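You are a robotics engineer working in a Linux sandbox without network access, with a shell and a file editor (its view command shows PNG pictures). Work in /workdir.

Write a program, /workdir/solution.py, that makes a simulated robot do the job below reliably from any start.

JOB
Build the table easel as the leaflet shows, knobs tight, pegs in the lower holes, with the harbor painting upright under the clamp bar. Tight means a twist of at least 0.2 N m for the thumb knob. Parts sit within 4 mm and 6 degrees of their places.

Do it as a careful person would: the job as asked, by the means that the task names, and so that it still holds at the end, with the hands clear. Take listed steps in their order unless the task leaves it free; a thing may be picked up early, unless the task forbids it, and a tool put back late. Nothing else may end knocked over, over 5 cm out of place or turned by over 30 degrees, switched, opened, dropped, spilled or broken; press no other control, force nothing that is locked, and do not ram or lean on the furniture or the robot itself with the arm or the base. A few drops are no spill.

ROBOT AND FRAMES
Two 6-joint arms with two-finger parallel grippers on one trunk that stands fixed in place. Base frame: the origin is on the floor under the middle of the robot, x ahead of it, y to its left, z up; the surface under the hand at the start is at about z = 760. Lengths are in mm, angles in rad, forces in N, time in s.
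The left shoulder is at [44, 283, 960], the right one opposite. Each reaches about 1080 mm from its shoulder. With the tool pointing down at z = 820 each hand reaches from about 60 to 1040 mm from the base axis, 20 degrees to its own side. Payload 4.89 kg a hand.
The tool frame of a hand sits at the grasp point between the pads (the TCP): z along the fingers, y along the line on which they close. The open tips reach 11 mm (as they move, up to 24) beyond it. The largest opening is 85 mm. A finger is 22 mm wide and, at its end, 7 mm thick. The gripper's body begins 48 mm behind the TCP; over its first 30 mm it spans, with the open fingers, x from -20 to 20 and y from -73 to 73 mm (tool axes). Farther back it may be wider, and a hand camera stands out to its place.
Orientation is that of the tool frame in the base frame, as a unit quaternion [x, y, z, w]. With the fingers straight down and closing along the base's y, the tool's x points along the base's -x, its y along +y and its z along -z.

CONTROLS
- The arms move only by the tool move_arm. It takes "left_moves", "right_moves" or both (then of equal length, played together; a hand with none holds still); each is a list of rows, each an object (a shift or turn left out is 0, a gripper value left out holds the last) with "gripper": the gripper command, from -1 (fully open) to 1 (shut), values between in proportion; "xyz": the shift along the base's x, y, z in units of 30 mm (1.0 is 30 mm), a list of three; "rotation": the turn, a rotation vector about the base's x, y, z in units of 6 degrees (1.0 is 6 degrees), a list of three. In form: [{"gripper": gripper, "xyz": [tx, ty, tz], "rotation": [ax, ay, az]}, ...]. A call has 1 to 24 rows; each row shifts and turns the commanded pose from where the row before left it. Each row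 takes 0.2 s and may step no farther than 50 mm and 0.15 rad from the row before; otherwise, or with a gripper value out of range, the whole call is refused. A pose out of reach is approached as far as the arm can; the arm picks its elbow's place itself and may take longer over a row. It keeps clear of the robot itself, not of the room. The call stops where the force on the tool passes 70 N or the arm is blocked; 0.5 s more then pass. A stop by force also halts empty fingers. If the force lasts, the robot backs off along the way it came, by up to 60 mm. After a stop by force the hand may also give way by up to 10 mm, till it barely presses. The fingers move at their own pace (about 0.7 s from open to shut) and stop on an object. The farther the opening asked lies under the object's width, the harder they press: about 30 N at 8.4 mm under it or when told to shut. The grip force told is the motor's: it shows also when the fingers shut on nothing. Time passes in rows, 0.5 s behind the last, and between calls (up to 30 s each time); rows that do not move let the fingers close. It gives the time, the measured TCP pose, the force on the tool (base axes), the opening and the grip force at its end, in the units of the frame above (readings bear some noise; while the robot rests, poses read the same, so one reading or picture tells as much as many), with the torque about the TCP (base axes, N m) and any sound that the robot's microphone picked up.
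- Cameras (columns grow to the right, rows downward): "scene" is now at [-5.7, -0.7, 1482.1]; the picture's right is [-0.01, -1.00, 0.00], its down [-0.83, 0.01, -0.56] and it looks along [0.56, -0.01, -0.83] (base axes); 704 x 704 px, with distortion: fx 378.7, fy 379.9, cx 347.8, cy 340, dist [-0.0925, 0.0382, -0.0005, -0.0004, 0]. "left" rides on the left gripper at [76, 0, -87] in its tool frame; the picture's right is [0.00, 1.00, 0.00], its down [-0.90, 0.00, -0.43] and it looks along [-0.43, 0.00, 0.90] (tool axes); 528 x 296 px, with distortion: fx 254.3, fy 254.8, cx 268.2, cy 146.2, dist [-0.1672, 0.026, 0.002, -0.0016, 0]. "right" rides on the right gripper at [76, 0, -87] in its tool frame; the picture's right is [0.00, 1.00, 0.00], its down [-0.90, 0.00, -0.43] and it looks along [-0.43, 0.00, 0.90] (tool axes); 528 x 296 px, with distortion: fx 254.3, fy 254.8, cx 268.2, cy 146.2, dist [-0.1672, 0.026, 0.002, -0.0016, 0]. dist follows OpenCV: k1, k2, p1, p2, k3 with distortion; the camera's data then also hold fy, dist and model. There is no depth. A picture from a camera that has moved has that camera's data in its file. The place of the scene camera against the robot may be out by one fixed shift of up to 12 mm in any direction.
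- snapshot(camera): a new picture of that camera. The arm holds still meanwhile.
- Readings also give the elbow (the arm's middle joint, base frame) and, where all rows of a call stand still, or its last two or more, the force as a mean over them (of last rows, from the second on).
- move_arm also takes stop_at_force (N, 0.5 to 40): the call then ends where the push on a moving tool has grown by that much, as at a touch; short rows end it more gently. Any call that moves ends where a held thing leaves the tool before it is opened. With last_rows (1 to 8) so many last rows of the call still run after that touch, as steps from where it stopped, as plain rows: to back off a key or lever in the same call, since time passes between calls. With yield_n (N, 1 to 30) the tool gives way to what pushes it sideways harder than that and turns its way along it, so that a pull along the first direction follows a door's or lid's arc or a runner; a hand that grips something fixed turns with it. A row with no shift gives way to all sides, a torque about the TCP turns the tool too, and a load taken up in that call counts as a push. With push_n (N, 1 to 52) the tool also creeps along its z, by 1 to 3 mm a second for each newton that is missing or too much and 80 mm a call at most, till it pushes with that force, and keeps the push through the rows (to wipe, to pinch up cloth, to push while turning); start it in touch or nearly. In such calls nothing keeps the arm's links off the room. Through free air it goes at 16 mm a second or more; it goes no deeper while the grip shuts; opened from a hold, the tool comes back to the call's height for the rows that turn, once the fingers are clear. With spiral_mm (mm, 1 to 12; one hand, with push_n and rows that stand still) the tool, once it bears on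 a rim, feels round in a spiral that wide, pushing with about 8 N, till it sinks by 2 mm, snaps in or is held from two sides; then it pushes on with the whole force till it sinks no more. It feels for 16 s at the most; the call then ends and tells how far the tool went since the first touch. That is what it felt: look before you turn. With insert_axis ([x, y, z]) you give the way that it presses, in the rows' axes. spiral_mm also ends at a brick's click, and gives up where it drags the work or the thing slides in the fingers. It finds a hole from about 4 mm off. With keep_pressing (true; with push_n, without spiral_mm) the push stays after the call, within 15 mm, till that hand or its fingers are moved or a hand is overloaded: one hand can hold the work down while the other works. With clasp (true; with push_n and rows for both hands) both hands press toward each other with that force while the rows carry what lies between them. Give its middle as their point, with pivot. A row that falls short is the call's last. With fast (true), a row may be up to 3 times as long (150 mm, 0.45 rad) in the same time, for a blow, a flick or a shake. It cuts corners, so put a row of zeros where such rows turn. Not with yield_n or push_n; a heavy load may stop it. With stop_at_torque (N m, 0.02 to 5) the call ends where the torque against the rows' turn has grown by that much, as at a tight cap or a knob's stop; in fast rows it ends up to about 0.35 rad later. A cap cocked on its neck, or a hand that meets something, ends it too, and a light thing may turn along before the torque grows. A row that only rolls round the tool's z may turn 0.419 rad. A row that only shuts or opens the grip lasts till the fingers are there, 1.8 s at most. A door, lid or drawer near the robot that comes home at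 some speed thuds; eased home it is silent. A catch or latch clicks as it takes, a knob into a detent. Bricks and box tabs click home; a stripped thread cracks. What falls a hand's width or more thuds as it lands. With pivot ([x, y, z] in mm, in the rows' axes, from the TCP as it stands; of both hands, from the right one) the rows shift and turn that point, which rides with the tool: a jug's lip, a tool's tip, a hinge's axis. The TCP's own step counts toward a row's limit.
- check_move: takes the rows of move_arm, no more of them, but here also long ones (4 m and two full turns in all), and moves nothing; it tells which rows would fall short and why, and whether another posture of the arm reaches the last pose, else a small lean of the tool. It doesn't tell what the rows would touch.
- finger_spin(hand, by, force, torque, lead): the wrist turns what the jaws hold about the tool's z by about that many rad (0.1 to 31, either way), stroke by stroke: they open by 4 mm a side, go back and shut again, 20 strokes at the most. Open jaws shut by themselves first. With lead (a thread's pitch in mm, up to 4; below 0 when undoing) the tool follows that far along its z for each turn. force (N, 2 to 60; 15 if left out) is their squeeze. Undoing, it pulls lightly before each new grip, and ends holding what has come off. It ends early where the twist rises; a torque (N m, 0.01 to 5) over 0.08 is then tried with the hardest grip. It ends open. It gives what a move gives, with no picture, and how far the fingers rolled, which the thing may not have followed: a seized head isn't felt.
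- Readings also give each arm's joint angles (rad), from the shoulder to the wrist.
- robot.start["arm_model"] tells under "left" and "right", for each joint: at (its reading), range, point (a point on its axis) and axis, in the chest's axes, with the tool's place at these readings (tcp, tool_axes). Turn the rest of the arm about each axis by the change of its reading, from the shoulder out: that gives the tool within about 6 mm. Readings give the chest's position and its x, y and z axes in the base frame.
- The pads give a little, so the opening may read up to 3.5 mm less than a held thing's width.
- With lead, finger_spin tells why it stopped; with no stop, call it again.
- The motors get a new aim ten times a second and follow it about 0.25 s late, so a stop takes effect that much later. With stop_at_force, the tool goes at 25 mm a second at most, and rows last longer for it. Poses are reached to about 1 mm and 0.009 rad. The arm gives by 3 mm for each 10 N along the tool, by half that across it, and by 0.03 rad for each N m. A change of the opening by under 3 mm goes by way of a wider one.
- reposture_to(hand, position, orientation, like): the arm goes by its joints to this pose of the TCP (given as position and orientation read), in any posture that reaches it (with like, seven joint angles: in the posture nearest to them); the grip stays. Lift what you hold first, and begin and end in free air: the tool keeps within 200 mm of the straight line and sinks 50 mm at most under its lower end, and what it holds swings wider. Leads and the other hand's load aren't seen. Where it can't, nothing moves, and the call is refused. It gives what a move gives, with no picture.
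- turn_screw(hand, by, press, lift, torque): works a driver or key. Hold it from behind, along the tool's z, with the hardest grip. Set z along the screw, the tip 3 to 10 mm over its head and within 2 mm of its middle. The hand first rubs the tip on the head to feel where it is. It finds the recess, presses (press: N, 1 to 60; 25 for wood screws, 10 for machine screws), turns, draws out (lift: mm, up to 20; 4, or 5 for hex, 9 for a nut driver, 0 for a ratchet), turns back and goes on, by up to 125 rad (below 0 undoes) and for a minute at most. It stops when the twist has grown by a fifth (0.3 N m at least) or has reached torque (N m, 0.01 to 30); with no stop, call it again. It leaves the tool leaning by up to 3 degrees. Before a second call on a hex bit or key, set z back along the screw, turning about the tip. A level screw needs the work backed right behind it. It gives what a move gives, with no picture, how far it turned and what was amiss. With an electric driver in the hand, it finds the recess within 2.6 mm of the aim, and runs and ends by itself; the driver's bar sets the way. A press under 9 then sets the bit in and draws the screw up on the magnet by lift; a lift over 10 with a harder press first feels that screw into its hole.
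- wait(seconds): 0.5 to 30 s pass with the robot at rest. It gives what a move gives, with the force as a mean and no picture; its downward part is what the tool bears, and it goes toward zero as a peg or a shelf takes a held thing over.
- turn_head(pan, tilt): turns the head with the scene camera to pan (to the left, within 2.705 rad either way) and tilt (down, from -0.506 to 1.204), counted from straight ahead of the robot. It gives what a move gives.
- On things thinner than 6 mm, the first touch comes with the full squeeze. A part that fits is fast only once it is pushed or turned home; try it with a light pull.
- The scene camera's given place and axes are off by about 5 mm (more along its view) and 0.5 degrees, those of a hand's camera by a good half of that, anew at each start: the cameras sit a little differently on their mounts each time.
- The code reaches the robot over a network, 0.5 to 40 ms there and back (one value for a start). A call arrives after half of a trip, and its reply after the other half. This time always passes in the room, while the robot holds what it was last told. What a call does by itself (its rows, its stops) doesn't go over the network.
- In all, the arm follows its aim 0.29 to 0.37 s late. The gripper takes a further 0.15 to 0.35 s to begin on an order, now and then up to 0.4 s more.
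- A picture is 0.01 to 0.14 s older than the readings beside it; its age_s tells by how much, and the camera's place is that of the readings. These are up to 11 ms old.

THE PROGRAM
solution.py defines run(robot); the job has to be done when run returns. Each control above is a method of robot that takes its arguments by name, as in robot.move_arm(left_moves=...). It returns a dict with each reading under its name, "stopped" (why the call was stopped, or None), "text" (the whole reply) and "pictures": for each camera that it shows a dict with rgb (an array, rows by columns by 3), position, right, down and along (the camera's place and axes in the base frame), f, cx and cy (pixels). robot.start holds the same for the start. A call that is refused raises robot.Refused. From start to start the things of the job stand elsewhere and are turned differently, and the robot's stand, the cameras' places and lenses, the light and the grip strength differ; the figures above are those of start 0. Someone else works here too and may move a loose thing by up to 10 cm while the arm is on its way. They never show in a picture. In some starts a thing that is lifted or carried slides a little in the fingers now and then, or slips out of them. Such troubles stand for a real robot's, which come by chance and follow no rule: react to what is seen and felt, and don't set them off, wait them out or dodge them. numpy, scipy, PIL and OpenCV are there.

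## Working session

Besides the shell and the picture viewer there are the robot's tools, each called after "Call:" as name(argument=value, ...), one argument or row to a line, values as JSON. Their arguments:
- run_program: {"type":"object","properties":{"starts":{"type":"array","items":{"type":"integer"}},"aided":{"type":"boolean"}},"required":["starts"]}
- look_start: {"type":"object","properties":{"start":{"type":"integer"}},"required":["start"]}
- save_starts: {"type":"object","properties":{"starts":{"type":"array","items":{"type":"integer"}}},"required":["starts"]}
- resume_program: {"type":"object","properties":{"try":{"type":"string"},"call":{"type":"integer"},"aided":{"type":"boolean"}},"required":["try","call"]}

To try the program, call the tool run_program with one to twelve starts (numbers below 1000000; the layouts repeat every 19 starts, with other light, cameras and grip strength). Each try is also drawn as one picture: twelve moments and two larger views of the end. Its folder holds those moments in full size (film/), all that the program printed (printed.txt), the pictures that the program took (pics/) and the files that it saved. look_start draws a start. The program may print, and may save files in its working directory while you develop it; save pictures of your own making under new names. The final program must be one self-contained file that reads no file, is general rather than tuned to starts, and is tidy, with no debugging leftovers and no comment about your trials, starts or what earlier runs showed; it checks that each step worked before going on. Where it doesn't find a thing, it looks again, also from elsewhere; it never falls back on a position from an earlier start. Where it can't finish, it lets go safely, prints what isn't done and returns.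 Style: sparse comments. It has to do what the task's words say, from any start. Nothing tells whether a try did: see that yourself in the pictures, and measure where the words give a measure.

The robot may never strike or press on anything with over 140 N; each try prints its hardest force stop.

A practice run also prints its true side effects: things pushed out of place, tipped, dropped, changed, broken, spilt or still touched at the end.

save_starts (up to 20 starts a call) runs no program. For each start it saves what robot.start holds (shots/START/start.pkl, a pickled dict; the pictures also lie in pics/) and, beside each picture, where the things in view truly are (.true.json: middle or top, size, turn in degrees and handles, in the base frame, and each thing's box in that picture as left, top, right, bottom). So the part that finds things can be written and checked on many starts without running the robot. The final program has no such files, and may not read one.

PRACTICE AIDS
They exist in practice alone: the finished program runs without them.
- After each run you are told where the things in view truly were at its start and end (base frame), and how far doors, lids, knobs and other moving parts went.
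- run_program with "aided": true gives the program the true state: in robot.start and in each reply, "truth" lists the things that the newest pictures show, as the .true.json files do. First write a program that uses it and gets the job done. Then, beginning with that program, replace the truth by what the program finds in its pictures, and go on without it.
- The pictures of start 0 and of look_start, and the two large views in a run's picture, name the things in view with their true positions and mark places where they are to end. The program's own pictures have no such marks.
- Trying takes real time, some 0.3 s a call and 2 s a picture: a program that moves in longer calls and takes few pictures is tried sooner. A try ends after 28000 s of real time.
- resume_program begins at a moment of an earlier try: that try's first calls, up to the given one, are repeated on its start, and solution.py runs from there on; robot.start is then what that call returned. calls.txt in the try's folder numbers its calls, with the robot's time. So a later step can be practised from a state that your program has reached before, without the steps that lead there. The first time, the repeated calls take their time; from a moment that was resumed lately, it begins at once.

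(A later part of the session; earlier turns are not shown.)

```bash
cd /workdir/dev; cat p1_geom.py p2_kin.py p3_view.py
```

```text
"""Builds the table easel: finds the parts with the hand cameras and joins them in the leaflet's order."""
import functools
import itertools

import cv2
import numpy as np
from scipy import ndimage
from scipy.optimize import least_squares
from scipy.spatial.transform import Rotation

X, Y, Z = np.eye(3)
DOWN = np.diag([-1.0, 1.0, -1.0])
CAMERA_AT = np.array([76.0, 0.0, -87.0])
CAMERA_PITCH = 25.53


class Trouble(Exception):
    """A step could not be finished."""


# ---------------------------------------------------------------- geometry

def vec(*values):
    return np.array(values, float)


def unit(v):
    return np.asarray(v, float) / np.linalg.norm(v)


def turn(axis, degrees):
    return Rotation.from_rotvec(unit(axis) * np.radians(degrees)).as_matrix()


def rotvec(rotation):
    return Rotation.from_matrix(rotation).as_rotvec()


def angle_of(rotation):
    return np.degrees(np.linalg.norm(rotvec(rotation)))


def wrap(degrees):
    return (degrees + 180.0) % 360.0 - 180.0


def pose(position=(0, 0, 0), rotation=None):
    T = np.eye(4)
    T[:3, 3] = position
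    if rotation is not None:
        T[:3, :3] = rotation
    return T


def inv(T):
    return pose(-T[:3, :3].T @ T[:3, 3], T[:3, :3].T)


def apply(T, points):
    return np.asarray(points, float) @ T[:3, :3].T + T[:3, 3]


def shifted(T, shift):
    return pose(T[:3, 3] + shift, T[:3, :3])


def small(step):
    return pose(step[:3], Rotation.from_rotvec(step[3:6]).as_matrix())


def axes(y, z):
    z = unit(z)
    y = unit(y - z * (y @ z))
    return np.column_stack([np.cross(y, z), y, z])


def heading(v):
    return np.degrees(np.arctan2(v[1], v[0]))


def gap(A, B):
    return np.linalg.norm(A[:3, 3] - B[:3, 3]), angle_of(A[:3, :3].T @ B[:3, :3])


_c, _s = np.cos(np.radians(CAMERA_PITCH)), np.sin(np.radians(CAMERA_PITCH))
MOUNT = pose(CAMERA_AT, np.column_stack([Y, [-_c, 0, -_s], [-_s, 0, _c]]))


class Boxes:
    """A set of oriented boxes, used both as solids and as things that block the view."""

    def __init__(self, centres=(), rotations=(), halves=()):
        self.centres = np.reshape(centres, (-1, 3)).astype(float)
        self.rotations = np.reshape(rotations, (-1, 3, 3)).astype(float)
        self.halves = np.reshape(halves, (-1, 3)).astype(float)

    def __len__(self):
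        return len(self.centres)

    def __add__(self, other):
        return Boxes(np.vstack([self.centres, other.centres]), np.vstack([self.rotations, other.rotations]),
                     np.vstack([self.halves, other.halves]))

    def at(self, T):
        return Boxes(apply(T, self.centres), T[:3, :3] @ self.rotations, self.halves)

    def grown(self, by):
        return Boxes(self.centres, self.rotations, self.halves + by)

    def corners(self):
        signs = np.array(list(itertools.product((-1, 1), repeat=3)))
        return (self.centres[:, None] + (signs * self.halves[:, None]) @ self.rotations.swapaxes(1, 2)).reshape(-1, 3)

    def local(self, points):
        return (points[None] - self.centres[:, None]) @ self.rotations

    def contains(self, points):
        return (np.abs(self.local(points)) < self.halves[:, None]).all(2).any(0)

    def hides(self, eye, points):
        if not len(self) or not len(points):
            return np.zeros(len(points), bool)
        start = self.local(eye[None])
        ray = self.local(points) - start
        ray[np.abs(ray) < 1e-9] = 1e-9
        a, b = (-self.halves[:, None] - start) / ray, (self.halves[:, None] - start) / ray
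        enter, leave = np.minimum(a, b).max(2), np.maximum(a, b).min(2)
        return ((enter < leave) & (enter < 1) & (leave > 0)).any(0)

    def distance(self, other, far=40.0):
        """The widest gap along any separating axis for the closest pair; negative when they overlap."""
        if not len(self) or not len(other):
            return far
        outside = np.maximum(np.abs(other.local(self.centres)) - other.halves[:, None], 0)
        j, i = np.nonzero(np.linalg.norm(outside, axis=2) - np.linalg.norm(self.halves, axis=1) < far)
        if not len(i):
            return far
        A, B = self.rotations[i].swapaxes(1, 2), other.rotations[j].swapaxes(1, 2)
        lines = np.concatenate([A, B, np.cross(A[:, :, None], B[:, None]).reshape(-1, 9, 3)], 1)
        lengths = np.linalg.norm(lines, axis=2)
        spans = np.abs(lines @ (other.centres[j] - self.centres[i])[:, :, None])
        spans -= np.abs(lines @ self.rotations[i]) @ self.halves[i][:, :, None]
        spans -= np.abs(lines @ other.rotations[j]) @ other.halves[j][:, :, None]
        gaps = np.where(lengths > 0.01, spans[:, :, 0] / np.maximum(lengths, 0.01), -np.inf)
        return min(far, gaps.max(1).min())


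def box(x, y, z, frame=None):
    spans = np.array([x, y, z], float)
    result = Boxes(spans.mean(1), np.eye(3), np.abs(spans[:, 1] - spans[:, 0]) / 2)
    return result if frame is None else result.at(frame)


def beam(start, end, across, half_across, half_other):
    start, end = np.asarray(start, float), np.asarray(end, float)
    return Boxes((start + end) / 2, axes(across, end - start),
                 [half_other, half_across, np.linalg.norm(end - start) / 2])


def tube(start, end, radius):
    across = np.eye(3)[np.abs(np.subtract(end, start)).argmin()]
    return beam(start, end, across, radius, 0.66 * radius) + beam(start, end, across, 0.66 * radius, radius)


# ---------------------------------------------------------------- kinematics

def spin(axis, angle):
    K = np.array([[0, -axis[2], axis[1]], [axis[2], 0, -axis[0]], [-axis[1], axis[0], 0]])
    return np.eye(3) + np.sin(angle) * K + (1 - np.cos(angle)) * K @ K


def cross(a, b):
    return vec(a[1] * b[2] - a[2] * b[1], a[2] * b[0] - a[0] * b[2], a[0] * b[1] - a[1] * b[0])


def signed_angle(a, b, axis):
    return np.arctan2(cross(a, b) @ axis, a @ b - (a @ axis) * (b @ axis))


class Chain:
    """One arm: a vertical joint, three parallel joints and two more in the wrist."""

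    MOVING = [0, 1, 3, 4, 5, 6]

    def __init__(self, model, chest):
        self.at = np.array(model["at"])[self.MOVING]
        self.limits = np.array(model["range"])[self.MOVING]
        self.points = np.array(model["point"])[self.MOVING] + chest
        self.axes = np.array([unit(a) for a in np.array(model["axis"])[self.MOVING]])
        tool_axes = Rotation.from_matrix(np.array(model["tool_axes"]).T).as_matrix()
        self.tool = pose(np.array(model["tcp"]) + chest, tool_axes)
        p, w = self.points, self.axes
        self.wrist = p[5] + w[5] * ((p[4] - p[5]) @ w[5])

    def links(self, q):
        frames, T = [], np.eye(4)
        for w, p, angle in zip(self.axes, self.points, q - self.at):
            R = spin(w, angle)
            T = T @ pose(p - R @ p, R)
            frames.append(T)
        return frames

    def forward(self, q):
        return self.links(q)[-1] @ self.tool

    def solve(self, tool):
        """Joint angles in the arm's starting posture, or None."""
        p, w = self.points, self.axes
        n = w[1]
        G = tool @ inv(self.tool)
        wrist = apply(G, self.wrist) - p[0]
        offset, radius = n @ (self.wrist - p[0]), np.hypot(wrist[0], wrist[1])
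        if radius < abs(offset) + 60:
            return None
        side = np.sign(cross(self.wrist - p[0], n)[2])
        facing = np.arctan2(wrist[1], wrist[0]) + side * np.arccos(offset / radius)
        d1 = (facing - np.arctan2(n[1], n[0])) * np.sign(w[0, 2])
        R1 = spin(w[0], d1)
        wrist, R = R1.T @ wrist + p[0], R1.T @ G[:3, :3]
        roll_axis = R @ w[5]
        bend_axis = cross(n, roll_axis) * np.sign(cross(n, w[5]) @ w[4])
        if np.linalg.norm(bend_axis) < 1e-3:
            return None
        pitch = signed_angle(w[4], bend_axis, n)
        R234 = spin(n, pitch)
        upper, fore, span = (v - n * (v @ n) for v in (
            p[2] - p[1], p[4] - p[2], wrist - R234 @ (self.wrist - p[4]) - p[1]))
        cosine = (span @ span - upper @ upper - fore @ fore) / (2 * np.linalg.norm(upper) * np.linalg.norm(fore))
        if abs(cosine) > 1:
            return None
        bent = signed_angle(upper, fore, n)
        d3 = np.sign(bent) * np.arccos(cosine) - bent
        d2 = signed_angle(upper + spin(n, d3) @ fore, span, n)
        d5 = signed_angle(w[5], R234.T @ roll_axis, w[4])
        d6 = signed_angle(w[4], spin(w[4], d5).T @ R234.T @ R @ w[4], w[5])
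        q = self.at + vec(d1, d2, d3 * np.sign(w[2] @ n), (pitch - d2 - d3) * np.sign(w[3] @ n), d5, d6)
        middle = self.limits.mean(1)
        return middle + (q - middle + np.pi) % (2 * np.pi) - np.pi

    def margin(self, q):
        """How far, in rad, the posture is from a joint's end, a straight elbow or a straight wrist."""
        if q is None:
            return -1.0
        ends = np.minimum(q - self.limits[:, 0], self.limits[:, 1] - q)
        return min(ends.min(), q[2] - 0.15, abs(np.sin(q[4])) - 0.15)

    def solids(self):
        """The links' boxes at the starting posture, each with the index of the joint that carries it."""
        p, w = self.points, self.axes
        inward = unit(p[4] - p[3])
        elbow = p[2] + inward * ((p[1] - p[2]) @ inward)
        onward, down = unit(self.wrist - p[4]), self.tool[:3, 2]
        return [(1, tube(p[1], elbow, 60) + tube(elbow + 65 * inward, p[2] - 50 * inward, 62)),
                (2, tube(p[2], p[3], 46) + tube(p[3] - 62 * inward, p[3] + 75 * inward, 44)),
                (3, tube(p[4] - 62 * onward, p[4] + 55 * onward, 44) + tube(p[4] - 60 * inward, p[4], 42)),
                (4, tube(self.wrist - 62 * down, self.wrist + 60 * down, 43) + tube(p[4], self.wrist, 42))]


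def tip_reach(width):
    return np.sqrt(57.15 ** 2 - (width / 2 - 5) ** 2) - 32.6


@functools.lru_cache(maxsize=None)
def pads(width):
    half, tip = width / 2, tip_reach(width)
    pad = box((-11, 11), (half, half + 7.5), (tip - 37, tip))
    pad += box((-11, 11), (half + 7, half + 12.5), (tip - 40, tip - 6))
    return pad + pad.at(pose(rotation=turn(Z, 180)))


@functools.lru_cache(maxsize=None)
def linkage(width):
    half, tip = width / 2, tip_reach(width)
    knee = vec(0, np.interp(width, [0, 42, 85], [58, 62, 62]), np.interp(width, [0, 42, 85], [-63, -76, -88]))
    side = box((-19, 19), (half, half + 15), (tip - 52, tip - 37))
    side += box((-14, 14), (half + 10, half + 30), (tip - 57, tip - 43))
    side += beam((0, half + 24, tip - 50), knee, X, 14, 7) + beam((0, half + 7.5, tip - 44), (0, 13, -76), X, 20, 6)
    side += beam(knee, (0, 30, -80), X, 8, 8)
    return side + side.at(pose(rotation=turn(Z, 180))) + box((-20, 20), (-40, 40), (-100, -48))


HOUSING = (tube((0, 0, -100), (0, 0, -185), 38) + box((-56, -28), (-16, 16), (-120, -80))
           + box((-15, 15), (-13, 13), (-26, 0), MOUNT) + beam((38, 0, -122), (76, 0, -104), Y, 8, 6))


@functools.lru_cache(maxsize=None)
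def hand_solid(width):
    return pads(width) + linkage(width) + HOUSING


# ---------------------------------------------------------------- pictures

class Camera:
    """What has been learnt about one camera: its mounting error and the colour of the tablecloth in it."""

    def __init__(self):
        self.correction = np.eye(4)
        self.cloth = vec(0.0, -0.17)


class View:
    def __init__(self, picture, camera, blockers):
        self.camera, self.blockers = camera, blockers
        self.rgb = np.asarray(picture["rgb"], np.float32)
        rotation = np.column_stack([picture["right"], picture["down"], picture["along"]])
        self.given = pose(picture["position"], Rotation.from_matrix(rotation).as_matrix())
        self.K = np.array([[picture["f"], 0, picture["cx"]], [0, picture.get("fy", picture["f"]), picture["cy"]], Z])
        self.dist = np.asarray(picture.get("dist", np.zeros(5)), float)
        self.size = np.array(self.rgb.shape[1::-1])
        self.maps = {}

    @property
    def T(self):
        return self.given @ self.camera.correction

    @property
    def eye(self):
        return self.T[:3, 3]

    def project(self, points):
        q = apply(inv(self.T), points)
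        depth = np.maximum(q[..., 2], 1e-3)
        x, y = q[..., 0] / depth, q[..., 1] / depth
        r2 = np.minimum(x * x + y * y, 3.0)
        k1, k2, p1, p2, k3 = self.dist
        radial = 1 + r2 * (k1 + r2 * (k2 + r2 * k3))
        u = x * radial + 2 * p1 * x * y + p2 * (r2 + 2 * x * x)
        v = y * radial + 2 * p2 * x * y + p1 * (r2 + 2 * y * y)
        uv = np.stack([u * self.K[0, 0] + self.K[0, 2], v * self.K[1, 1] + self.K[1, 2]], -1)
        return np.where(q[..., 2:] > 10, uv, -1000.0)

    def rays(self, uv):
        flat = cv2.undistortPointsIter(np.asarray(uv, float).reshape(-1, 1, 2), self.K, self.dist, None, None,
                                       (cv2.TERM_CRITERIA_COUNT, 30, 0))
        return np.column_stack([flat.reshape(-1, 2), np.ones(len(flat))])

    def inside(self, uv, border=3):
        return ((uv > border) & (uv < self.size - 1 - border)).all(-1)

    def sample(self, image, uv):
        return cv2.remap(image, np.asarray(uv, np.float32), None, cv2.INTER_LINEAR)

    def unblocked(self):
        """1 where the robot does not hide the table."""
        if "unblocked" not in self.maps:
            uv = np.stack(np.meshgrid(np.arange(2, self.size[0], 4), np.arange(2, self.size[1], 4)), -1)
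            far = apply(self.T, self.rays(uv) * 2000)
            hidden = np.concatenate([self.blockers.hides(self.eye, chunk) for chunk in np.array_split(far, 16)])
            free = cv2.resize((~hidden).reshape(uv.shape[:2]).astype(np.float32), tuple(self.size), interpolation=0)
            self.maps["unblocked"] = cv2.erode(free, np.ones((7, 7)), borderValue=0)
        return self.maps["unblocked"]

    def tones(self):
        """Redness and blueness as log ratios to green, and log brightness against the light things nearby."""
        if "tones" not in self.maps:
            logs = np.log(cv2.GaussianBlur(self.rgb, (0, 0), 0.7) + 4)
            red, green, blue = logs.transpose(2, 0, 1)
            light = cv2.dilate(cv2.medianBlur(self.rgb[..., 1].astype(np.uint8), 9), np.ones((41, 41)))
            level = np.log(cv2.blur(np.minimum(light, np.percentile(light, 70)).astype(np.float32), (41, 41)) + 4)
            self.maps["tones"] = red - green, blue - green, green - level
        return self.maps["tones"]

    def likeness(self, colour):
        key = (colour, *self.camera.cloth)
        if key not in self.maps:
            red, blue, light = self.tones()
            self.maps[key] = COLOURS[colour](red - self.camera.cloth[0], blue - self.camera.cloth[1],
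                                             light).astype(np.float32)
        return self.maps[key]


def ramp(value, low, high):
    return np.clip((value - low) / (high - low), 0, 1)


COLOURS = {
    "wood": lambda r, b, v: (ramp(r, 0.06, 0.12) * ramp(r, 0.40, 0.32) * ramp(b, -0.03, -0.10)
                             * ramp(b + r, -0.24, -0.15) * ramp(b + r, 0.14, 0.07) * ramp(v, -1.5, -1.1)),
    "walnut": lambda r, b, v: (ramp(r, 0.03, 0.10) * ramp(r, 0.58, 0.46) * ramp(b + r, -0.01, 0.06)
                               * ramp(b + r, 0.42, 0.32) * ramp(v, -0.1, -0.35)),
    "black": lambda r, b, v: ramp(r, 0.14, 0.06) * ramp(r, -0.2, -0.13) * ramp(b, -0.06, 0.03) * ramp(v, -0.45, -0.75),
    "grey": lambda r, b, v: ramp(np.hypot(r + 0.06, b - 0.13), 0.1, 0.05) * ramp(v, -1.1, -0.8),
    "white": lambda r, b, v: ramp(np.hypot(r, b - 0.06), 0.16, 0.1) * ramp(v, -0.5, -0.25),
    "paint": lambda r, b, v: np.maximum(ramp(r, -0.1, -0.18) * ramp(v, -0.9, -0.6), ramp(b, 0.17, 0.24)),
    "print": lambda r, b, v: ramp(r, 0.35, 0.5),
    "any": lambda r, b, v: np.ones_like(r),
}


def level_grid(x, y, z, step):
    xs, ys = np.meshgrid(np.arange(*x, step), np.arange(*y, step), indexing="ij")
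    return np.stack([xs, ys, np.full_like(xs, z, float)], -1)
```

```bash
cd /workdir/dev; cat p4_shape.py p5_fit.py p6_arm.py x_survey.py
```

```text
# ---------------------------------------------------------------- shapes of the parts

CORNER, ROUND, RIM, LINE = range(4)
POST_X, POST_LENGTH, PEG_HOLE, STUD_X = 45.0, 240.0, 66.0, 108.0
BASE_TOP, STUD_TOP, FLANGE, LEAN = 18.0, 21.0, 12.0, 10.0
LEANING = pose((0, 0, 12), turn(X, -LEAN))
HALF_TURN = pose(rotation=turn(Z, 180))


class Shape:
    """A part as boxes, with points along the edges that show in a picture and points on its faces."""

    def __init__(self, colour, spacing=5.0):
        self.colour, self.spacing = colour, spacing
        self.solid, self.opaque = Boxes(), Boxes()
        self.records, self.faces = [], []

    def edge(self, a, b, first, second, kind=CORNER, widths=(99, 99), colour=None, frame=np.eye(4), spacing=None):
        a, b = np.asarray(a, float), np.asarray(b, float)
        length = np.linalg.norm(b - a)
        count = max(1, round(length / (spacing or self.spacing)))
        R = frame[:3, :3]
        for s in (np.arange(count) + 0.5) / count:
            self.records.append([*apply(frame, a + (b - a) * s), *R @ unit(b - a), *R @ first, *R @ second, *widths,
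                                 length / count, kind, list(COLOURS).index(colour or self.colour)])

    def block(self, x, y, z, frame=np.eye(4), along=(0, 1, 2), colour=None):
        spans, E = np.array([x, y, z], float), np.eye(3)
        self.solid += box(x, y, z, frame)
        self.opaque += box(x, y, z, frame).grown(-0.3)
        for k in range(3):
            i, j = (k + 1) % 3, (k + 2) % 3
            for si, sj in itertools.product((0, 1), repeat=2):
                corner = spans[i, si] * E[i] + spans[j, sj] * E[j]
                if k in along:
                    self.edge(corner + spans[k, 0] * E[k], corner + spans[k, 1] * E[k], (2 * si - 1) * E[i],
                              (2 * sj - 1) * E[j], widths=np.ptp(spans, axis=1)[[j, i]], colour=colour, frame=frame,
                              spacing=min(self.spacing, np.ptp(spans[k]) / 4))
            us, vs = (np.linspace(*spans[n], 2 * max(1, int(np.ptp(spans[n]) / 12)) + 1)[1::2] for n in (i, j))
            for side, u, v in itertools.product((0, 1), us, vs):
                point = u * E[i] + v * E[j] + spans[k, side] * E[k]
                self.faces.append([*apply(frame, point), *frame[:3, :3] @ E[k] * (2 * side - 1)])

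    def rod(self, frame, radius, span, caps=(0, 1), colour=None):
        """A cylinder along the frame's z."""
        self.solid += box((-radius, radius), (-radius, radius), span, frame)
        for a, b in ((0.9, 0.4), (0.68, 0.68), (0.4, 0.9)):
            self.opaque += box((-a * radius, a * radius), (-b * radius, b * radius), span, frame).grown(-0.3)
        spokes = [turn(Z, angle) @ X for angle in range(0, 390, 15)]
        for before, spoke, after in zip(spokes, spokes[1:], spokes[2:]):
            self.edge(spoke * radius + (span[0] + 1) * Z, spoke * radius + (span[1] - 1) * Z, unit(before + spoke),
                      unit(spoke + after), ROUND, colour=colour, frame=frame, spacing=2.5)
            self.faces.append([*apply(frame, spoke * radius + np.mean(span) * Z), *frame[:3, :3] @ spoke])
            for end in caps:
                self.edge(spoke * radius + span[end] * Z, after * radius + span[end] * Z, (2 * end - 1) * Z,
                          unit(spoke + after), widths=(2 * radius, np.ptp(span)), colour=colour, frame=frame)

    def opening(self, frame, outline, kind=RIM):
        """A hole's outline, counter-clockwise in the frame's x and y, on a face whose normal is the frame's z."""
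        points = [vec(x, y, 0) for x, y in outline]
        for a, b in zip(points, points[1:] + points[:1]):
            self.edge(a, b, Z, cross(Z, unit(b - a)), kind, frame=frame, spacing=3.0 if kind == RIM else 6.0)

    def finish(self, rests=((0, 0, 1),), twin=False):
        data = np.array(self.records)
        step = 0.4 * (data[:, 6:9] - data[:, 9:12])
        merged = self.opaque.grown(0.3).contains(data[:, :3] + step) | self.opaque.grown(0.3).contains(data[:, :3] - step)
        data = data[~merged | (data[:, 15] != CORNER)]
        self.points, self.tangents, self.first, self.second = np.split(data[:, :12], 4, axis=1)
        self.widths, self.lengths, self.kinds, self.colours = data[:, 12:14], *data[:, 14:].T
        self.faces = np.array(self.faces)
        corners = self.solid.corners()
        self.low, self.high = corners.min(0), corners.max(0)
        self.middle = (self.low + self.high) / 2
        self.rests, self.twin = np.array(rests, float), twin
        return self


def rectangle(width, depth):
    return [(-width / 2, -depth / 2), (width / 2, -depth / 2), (width / 2, depth / 2), (-width / 2, depth / 2)]


def circle(radius, count=12):
    return [(radius * np.cos(a), radius * np.sin(a)) for a in np.arange(count) * 2 * np.pi / count]


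def facing(position, normal):
    return pose(position, axes(np.roll(np.abs(normal), 2), normal))


# ---------------------------------------------------------------- fitting a shape to pictures

CHANNELS = np.array([[0.3, 0.5, 0.2], [2.0, -2.0, 0.0], [0.0, -1.6, 1.6]], np.float32).T


def edge_evidence(shape, T, view, blockers, reach):
    """Looks across each visible edge point for steps in colour; offsets are in pixels, outward."""
    eye = apply(inv(T), view.eye)
    sight = eye - shape.points
    distance = np.linalg.norm(sight, axis=1)
    sight /= distance[:, None]
    pixel = distance / view.K[0, 0]
    turned = np.column_stack([(sight * shape.first).sum(1), (sight * shape.second).sum(1)])
    outline = (turned[:, 0] > 0) != (turned[:, 1] > 0)
    crease = (turned * shape.widths > 4 * pixel[:, None]).all(1)
    across = np.cross(shape.tangents, sight)
    seen = np.select([shape.kinds == CORNER, shape.kinds == ROUND], [outline | crease, outline], turned[:, 0] > 0.3)
    i = np.flatnonzero(seen & (np.linalg.norm(across, axis=1) > 0.4))
    i = i[view.inside(view.project(apply(T, shape.points[i])), 5)]
    i = i[~shape.opaque.hides(eye, shape.points[i] + 0.3 * (shape.first[i] + shape.second[i]))]
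    i = i[~(view.blockers + blockers).hides(view.eye, apply(T, shape.points[i] + 2.5 * sight[i]))]
    if len(i) < 3:
        return None
    points, pixel, kinds = shape.points[i], pixel[i], shape.kinds[i]
    across = across[i] / np.linalg.norm(across[i], axis=1)[:, None]
    outward = shape.second[i] + shape.first[i] * (kinds < RIM)[:, None]
    across *= np.sign((across * outward).sum(1))[:, None]
    along = shape.tangents[i] * np.minimum(shape.lengths[i] / 3, 2 * pixel)[:, None]
    uv, uv_out, uv_on = view.project(apply(T, np.stack([points, points + across * pixel[:, None], points + along])))
    offsets = np.arange(-reach - 2.5, reach + 2.6, 0.5)
    line = uv[:, None] + (uv_out - uv)[:, None] * offsets[:, None]
    profile = sum(view.sample(view.rgb, line + k * (uv_on - uv)[:, None]) for k in (-1, 0, 1)) @ CHANNELS / 3
    like = np.zeros(line.shape[:2], np.float32)
    for colour in np.unique(shape.colours[i]):
        these = shape.colours[i] == colour
        like[these] = view.sample(view.likeness(list(COLOURS)[int(colour)]), line[these])
    change = profile[:, 4:] - profile[:, :-4]
    slope = np.linalg.norm(change, axis=2) / (profile[:, :, 0].mean(1, keepdims=True) + 10)
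    before, here, after = slope[:, 2:-4], slope[:, 3:-3], slope[:, 4:-2]
    at = offsets[5:-5] + 0.25 * (before - after) / np.minimum(before + after - 2 * here, -1e-6)
    strength = ((here >= before) & (here > after)) * here ** 2 / (here ** 2 + 0.12 ** 2)
    within, beyond = 0.1 + 0.9 * like[:, :-10], like[:, 10:]
    role = np.where(kinds == CORNER, np.where(outline[i], ROUND, CORNER), kinds)[:, None]
    strength *= np.select([role == ROUND, role == RIM, role == CORNER],
                          [within * (1 - 0.3 * beyond), within * np.where(change[:, 3:-3, 0] < 0, 1, 0.5),
                           0.8 * within * beyond], 0.8)
    levers = np.hstack([across, np.cross(points - shape.middle, across)]) / pixel[:, None]
    return levers, np.clip(at, -reach - 1, reach + 1), strength, role[:, 0], shape.lengths[i] / pixel, points


class Fit:
    """A shape's pose as found in pictures, with how well they bear it out."""

    def __init__(self, shape, start, views, blockers=Boxes(), spread=(8, 8, 8, 8, 8, 8), reaches=(8, 4, 2.5)):
        """spread is the doubt in start, in mm along and degrees about the shape's own axes."""
        self.shape, self.T = shape, start
        self.support = self.rims = self.merit = self.length = 0.0
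        prior = np.diag(1 / np.r_[spread[:3], np.radians(spread[3:])] ** 2)
        self.information = prior
        middle = pose(shape.middle)
        for reach in reaches:
            found = [e for e in (edge_evidence(shape, self.T, v, blockers, reach) for v in views) if e]
            if not found:
                return
            levers, at, strength, role, lengths, _ = (np.concatenate(column) for column in zip(*found))
            moved = inv(start @ middle) @ self.T @ middle
            moved, step = np.r_[moved[:3, 3], rotvec(moved[:3, :3])], np.zeros(6)
            trust = np.minimum(lengths / 4, 1) * np.choose(role.astype(int), [0.4, 1, 1.5, 0.7])
            for blur in np.geomspace(reach / 1.8, max(0.7, reach / 5), 7):
                near = strength * np.exp(-0.5 * ((at - (levers @ step)[:, None]) / blur) ** 2)
                total = near.sum(1) + 1e-9
                weights = trust * total / (total + 0.2) / max(1.0, blur) ** 2
                self.information = levers.T @ (levers * weights[:, None]) + prior
                step = np.linalg.solve(self.information, levers.T @ (weights * (near * at).sum(1) / total) - prior @ moved)
            self.T = self.T @ middle @ small(step) @ inv(middle)
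        match = (strength * np.exp(-0.5 * (at - (levers @ step)[:, None]) ** 2)).max(1)
        firm = role != CORNER
        self.length = lengths[firm].sum()
        self.support = (match * lengths)[firm].sum() / max(self.length, 1e-6)
        self.rims = ((match - 0.35) * lengths)[role >= RIM].sum()
        self.merit = ((match - 0.3) * lengths)[role == ROUND].sum() + 2 * self.rims

    @property
    def doubt(self):
        return np.sqrt(np.diag(np.linalg.inv(self.information))) * np.repeat([1, 180 / np.pi], 3)


# ---------------------------------------------------------------- arms

class Arm:
    def __init__(self, cell, name):
        self.cell, self.name = cell, name
        self.side = 1 if name == "left" else -1
        self.chain = Chain(cell.robot.start["arm_model"][name], np.array(cell.reading["chest position"]))
        self.link_solids = self.chain.solids()
        self.held = None
        self.grip = np.eye(4)

    def read(self, what):
        return np.array(self.cell.reading[f"{self.name}_{what}"], float)

    @property
    def other(self):
        return self.cell.arms["right" if self.name == "left" else "left"]

    @property
    def tool(self):
        return pose(self.read("position"), Rotation.from_quat(self.read("orientation")).as_matrix())

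    @property
    def width(self):
        return int(np.clip(np.round(self.read("width")), 0, 85))

    @property
    def joints(self):
        return self.read("joint angles")[Chain.MOVING]

    def links(self, q):
        frames = self.chain.links(q)
        return [solid.at(frames[i]) for i, solid in self.link_solids]

    def solid(self):
        return sum(self.links(self.joints), hand_solid(self.width).at(self.tool))

    def surroundings(self, without=(), other_arm=True):
        things = self.cell.obstacles(without=(self.held, *without))
        return things + self.other.solid().grown(14) if other_arm else things

    def clearance(self, tool, things, width=None, q=None, load=None):
        """The least gap between the arm at this pose and the given things; very negative when out of reach."""
        q = self.chain.solve(tool) if q is None else q
        if self.chain.margin(q) < 0.04:
            return -100.0
        upper, fore, *wrist = self.links(q)
        hand = hand_solid(self.width if width is None else width).at(tool)
        if load is not None:
            hand += load.at(tool)
        return min(hand.distance(things), sum(wrist, fore).distance(things) - 8, hand.distance(fore + upper) - 5)

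    def load(self):
        return self.held.solid().at(inv(self.held.T)).at(self.grip) if self.held else None

    def rows(self, poses, start=None):
        result, last = [], self.tool if start is None else start
        for T in poses:
            result.append({"xyz": ((T[:3, 3] - last[:3, 3]) / 30).tolist(),
                           "rotation": (np.degrees(rotvec(T[:3, :3] @ last[:3, :3].T)) / 6).tolist()})
            last = T
        return result

    def play(self, rows, **options):
        for first in range(0, len(rows), 24):
            reply = self.cell.call("move_arm", **{self.name + "_moves": rows[first:first + 24]}, **options)
            if reply["stopped"]:
                break
        return reply["stopped"]

    def glide(self, goal, step=20.0, **options):
        """A straight move; gives the reason if it was stopped."""
        return self.play(self.rows(straight(self.tool, goal, step)), **options)

    def slide(self, shift, step=20.0, **options):
        return self.glide(shifted(self.tool, shift), step, **options)

    def settle(self, goal, mm=0.45, degrees=0.15, tries=5):
        for _ in range(tries):
            off, tilt = gap(self.tool, goal)
            if off < mm and tilt < degrees:
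                return
            self.play(self.rows(straight(self.tool, goal, 10.0)) + [{}, {}])

    def open_to(self, width):
        self.play([{"gripper": float(np.clip((42.5 - width) / 43.2, -1, 1)) if width < 85 else -1.0}])

    def shut(self):
        self.play([{"gripper": 1.0}])
        return float(self.read("width"))

    def leg(self, start, goal, things, load, margin):
        """Poses along a line, with the wrist turning the way that its joints allow; None if it is not free."""
        qa, qb = self.chain.solve(start), self.chain.solve(goal)
        if qa is None or qb is None:
            return None
        count = int(max(2, gap(start, goal)[0] / 28, np.abs(qb - qa)[3:].sum() / 0.11)) + 1
        poses = [None] * count
        for i in sorted(range(count), key=lambda i: (i % 4 != 2, i)):
            s = (i + 1) / count
            between = qa + (qb - qa) * s
            T = pose(start[:3, 3] + (goal[:3, 3] - start[:3, 3]) * s, self.chain.forward(between)[:3, :3])
            q = self.chain.solve(T)
            if q is None or np.abs(q - between).max() > 1.0 or self.clearance(T, things, q=q, load=load) < margin:
                return None
            poses[i] = T
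        return poses[:-1] + [goal]

    def detours(self, start, goal):
        yield []
        top = max(start[2, 3], goal[2, 3])
        for rise, back in [(0, 0), (50, 0), (0, 90), (120, 0), (60, 90), (200, 0), (130, 130), (280, 50)]:
            ends = [pose(vec(T[0, 3] - back, T[1, 3], top + rise), T[:3, :3]) for T in (start, goal)]
            yield ends
            yield ends[:1]
            yield ends[1:]
        random = np.random.default_rng(0)
        for _ in range(120):
            outs = [shifted(T, random.uniform(0, 110) * -T[:3, 2] + random.uniform(0, 120) * Z) for T in (start, goal)]
            middle = pose(random.uniform([420, -250, 930], [680, 250, 1180]) + 200 * self.side * Y,
                          turn(Z, random.uniform(-90, 90)) @ DOWN)
            yield outs if random.random() < 0.3 else [outs[0], middle, outs[1]]

    def route(self, goal):
        things, load, start = self.surroundings(), self.load(), self.tool
        at_goal = self.clearance(goal, things, load=load)
        if at_goal < 0:
            return None
        margin = min(16.0, at_goal - 1, max(self.clearance(start, things, load=load), -4) - 1)
        for detour in self.detours(start, goal):
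            if any(self.clearance(T, things, load=load) < margin for T in detour):
                continue
            legs = []
            for a, b in zip([start] + detour, detour + [goal]):
                if max(gap(a, b)) > 0.01:
                    legs.append(self.leg(a, b, things, load, margin))
                    if legs[-1] is None:
                        break
            else:
                return legs
        return None

    def travel(self, goal):
        legs = self.route(goal)
        if legs is None:
            raise Trouble(f"the {self.name} hand has no free way")
        poses, last = [], self.tool
        for leg in legs:
            for i, T in enumerate(leg):
                poses += straight(last, T, 15.0 if i in (0, len(leg) - 1) else 45.0)
                last = T
            poses.append(last)
        stopped = self.play(self.rows(poses)) if poses else None
        off, tilt = gap(self.tool, goal)
        if stopped or off > 8 or tilt > 3:
            raise Trouble(f"the {self.name} hand did not arrive ({stopped or 'it fell short'})")

    def park(self):
        goal = pose((420, 420 * self.side, 1010), DOWN)
        if max(gap(self.tool, goal)) > 10:
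            self.travel(goal)


def straight(start, goal, step):
    shift, twist = goal[:3, 3] - start[:3, 3], rotvec(goal[:3, :3] @ start[:3, :3].T)
    count = int(max(np.linalg.norm(shift) / step, np.linalg.norm(twist) / min(0.14, step / 150))) + 1
    return [pose(start[:3, 3] + shift * s, Rotation.from_rotvec(twist * s).as_matrix() @ start[:3, :3])
            for s in np.arange(1, count + 1) / count]


def looking_at(target, yaw, tilt, distance):
    """The tool pose whose camera looks at the target, leaning from the vertical toward the heading yaw."""
    rotation = turn(Z, yaw) @ turn(Y, CAMERA_PITCH - tilt) @ DOWN
    return pose(target - rotation @ (MOUNT[:3, 2] * distance + CAMERA_AT), rotation)

class Cell:
    def __init__(self, robot):
        self.robot, self.reading = robot, robot.start
        self.arms = {name: Arm(self, name) for name in ("left", "right")}
    def call(self, name, **arguments):
        reply = getattr(self.robot, name)(**arguments)
        if "left_position" in reply:
            self.reading = reply
        return reply
    def obstacles(self, without=()):
        return box((380,1500),(-1000,1000),(600,830))+box((800,1100),(-300,350),(600,900))+box((860,1100),(-300,350),(600,1030))

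SURVEY=[(690,130,0,10,340),(690,400,0,10,340),(650,440,-90,25,290),(640,480,0,55,260),(650,440,90,35,270),(620,130,55,35,300)]
def run(robot):
    import time
    c=Cell(robot); L,R=c.arms['left'],c.arms['right']
    t=time.time()
    L.park(); R.park()
    c.call('turn_head',pan=0.0,tilt=0.8); c.call('snapshot',camera='scene')
    for a in (R,L):
        for x,y,yaw,tilt,d in SURVEY:
            try: a.travel(looking_at(vec(x,y*a.side,760),-yaw*a.side,tilt,d))
            except Trouble as e: print(e,x,y,yaw); continue
            c.call('wait',seconds=0.5)
            c.call('snapshot',camera=a.name)
        a.park()
    print(time.time()-t,time.process_time())
```

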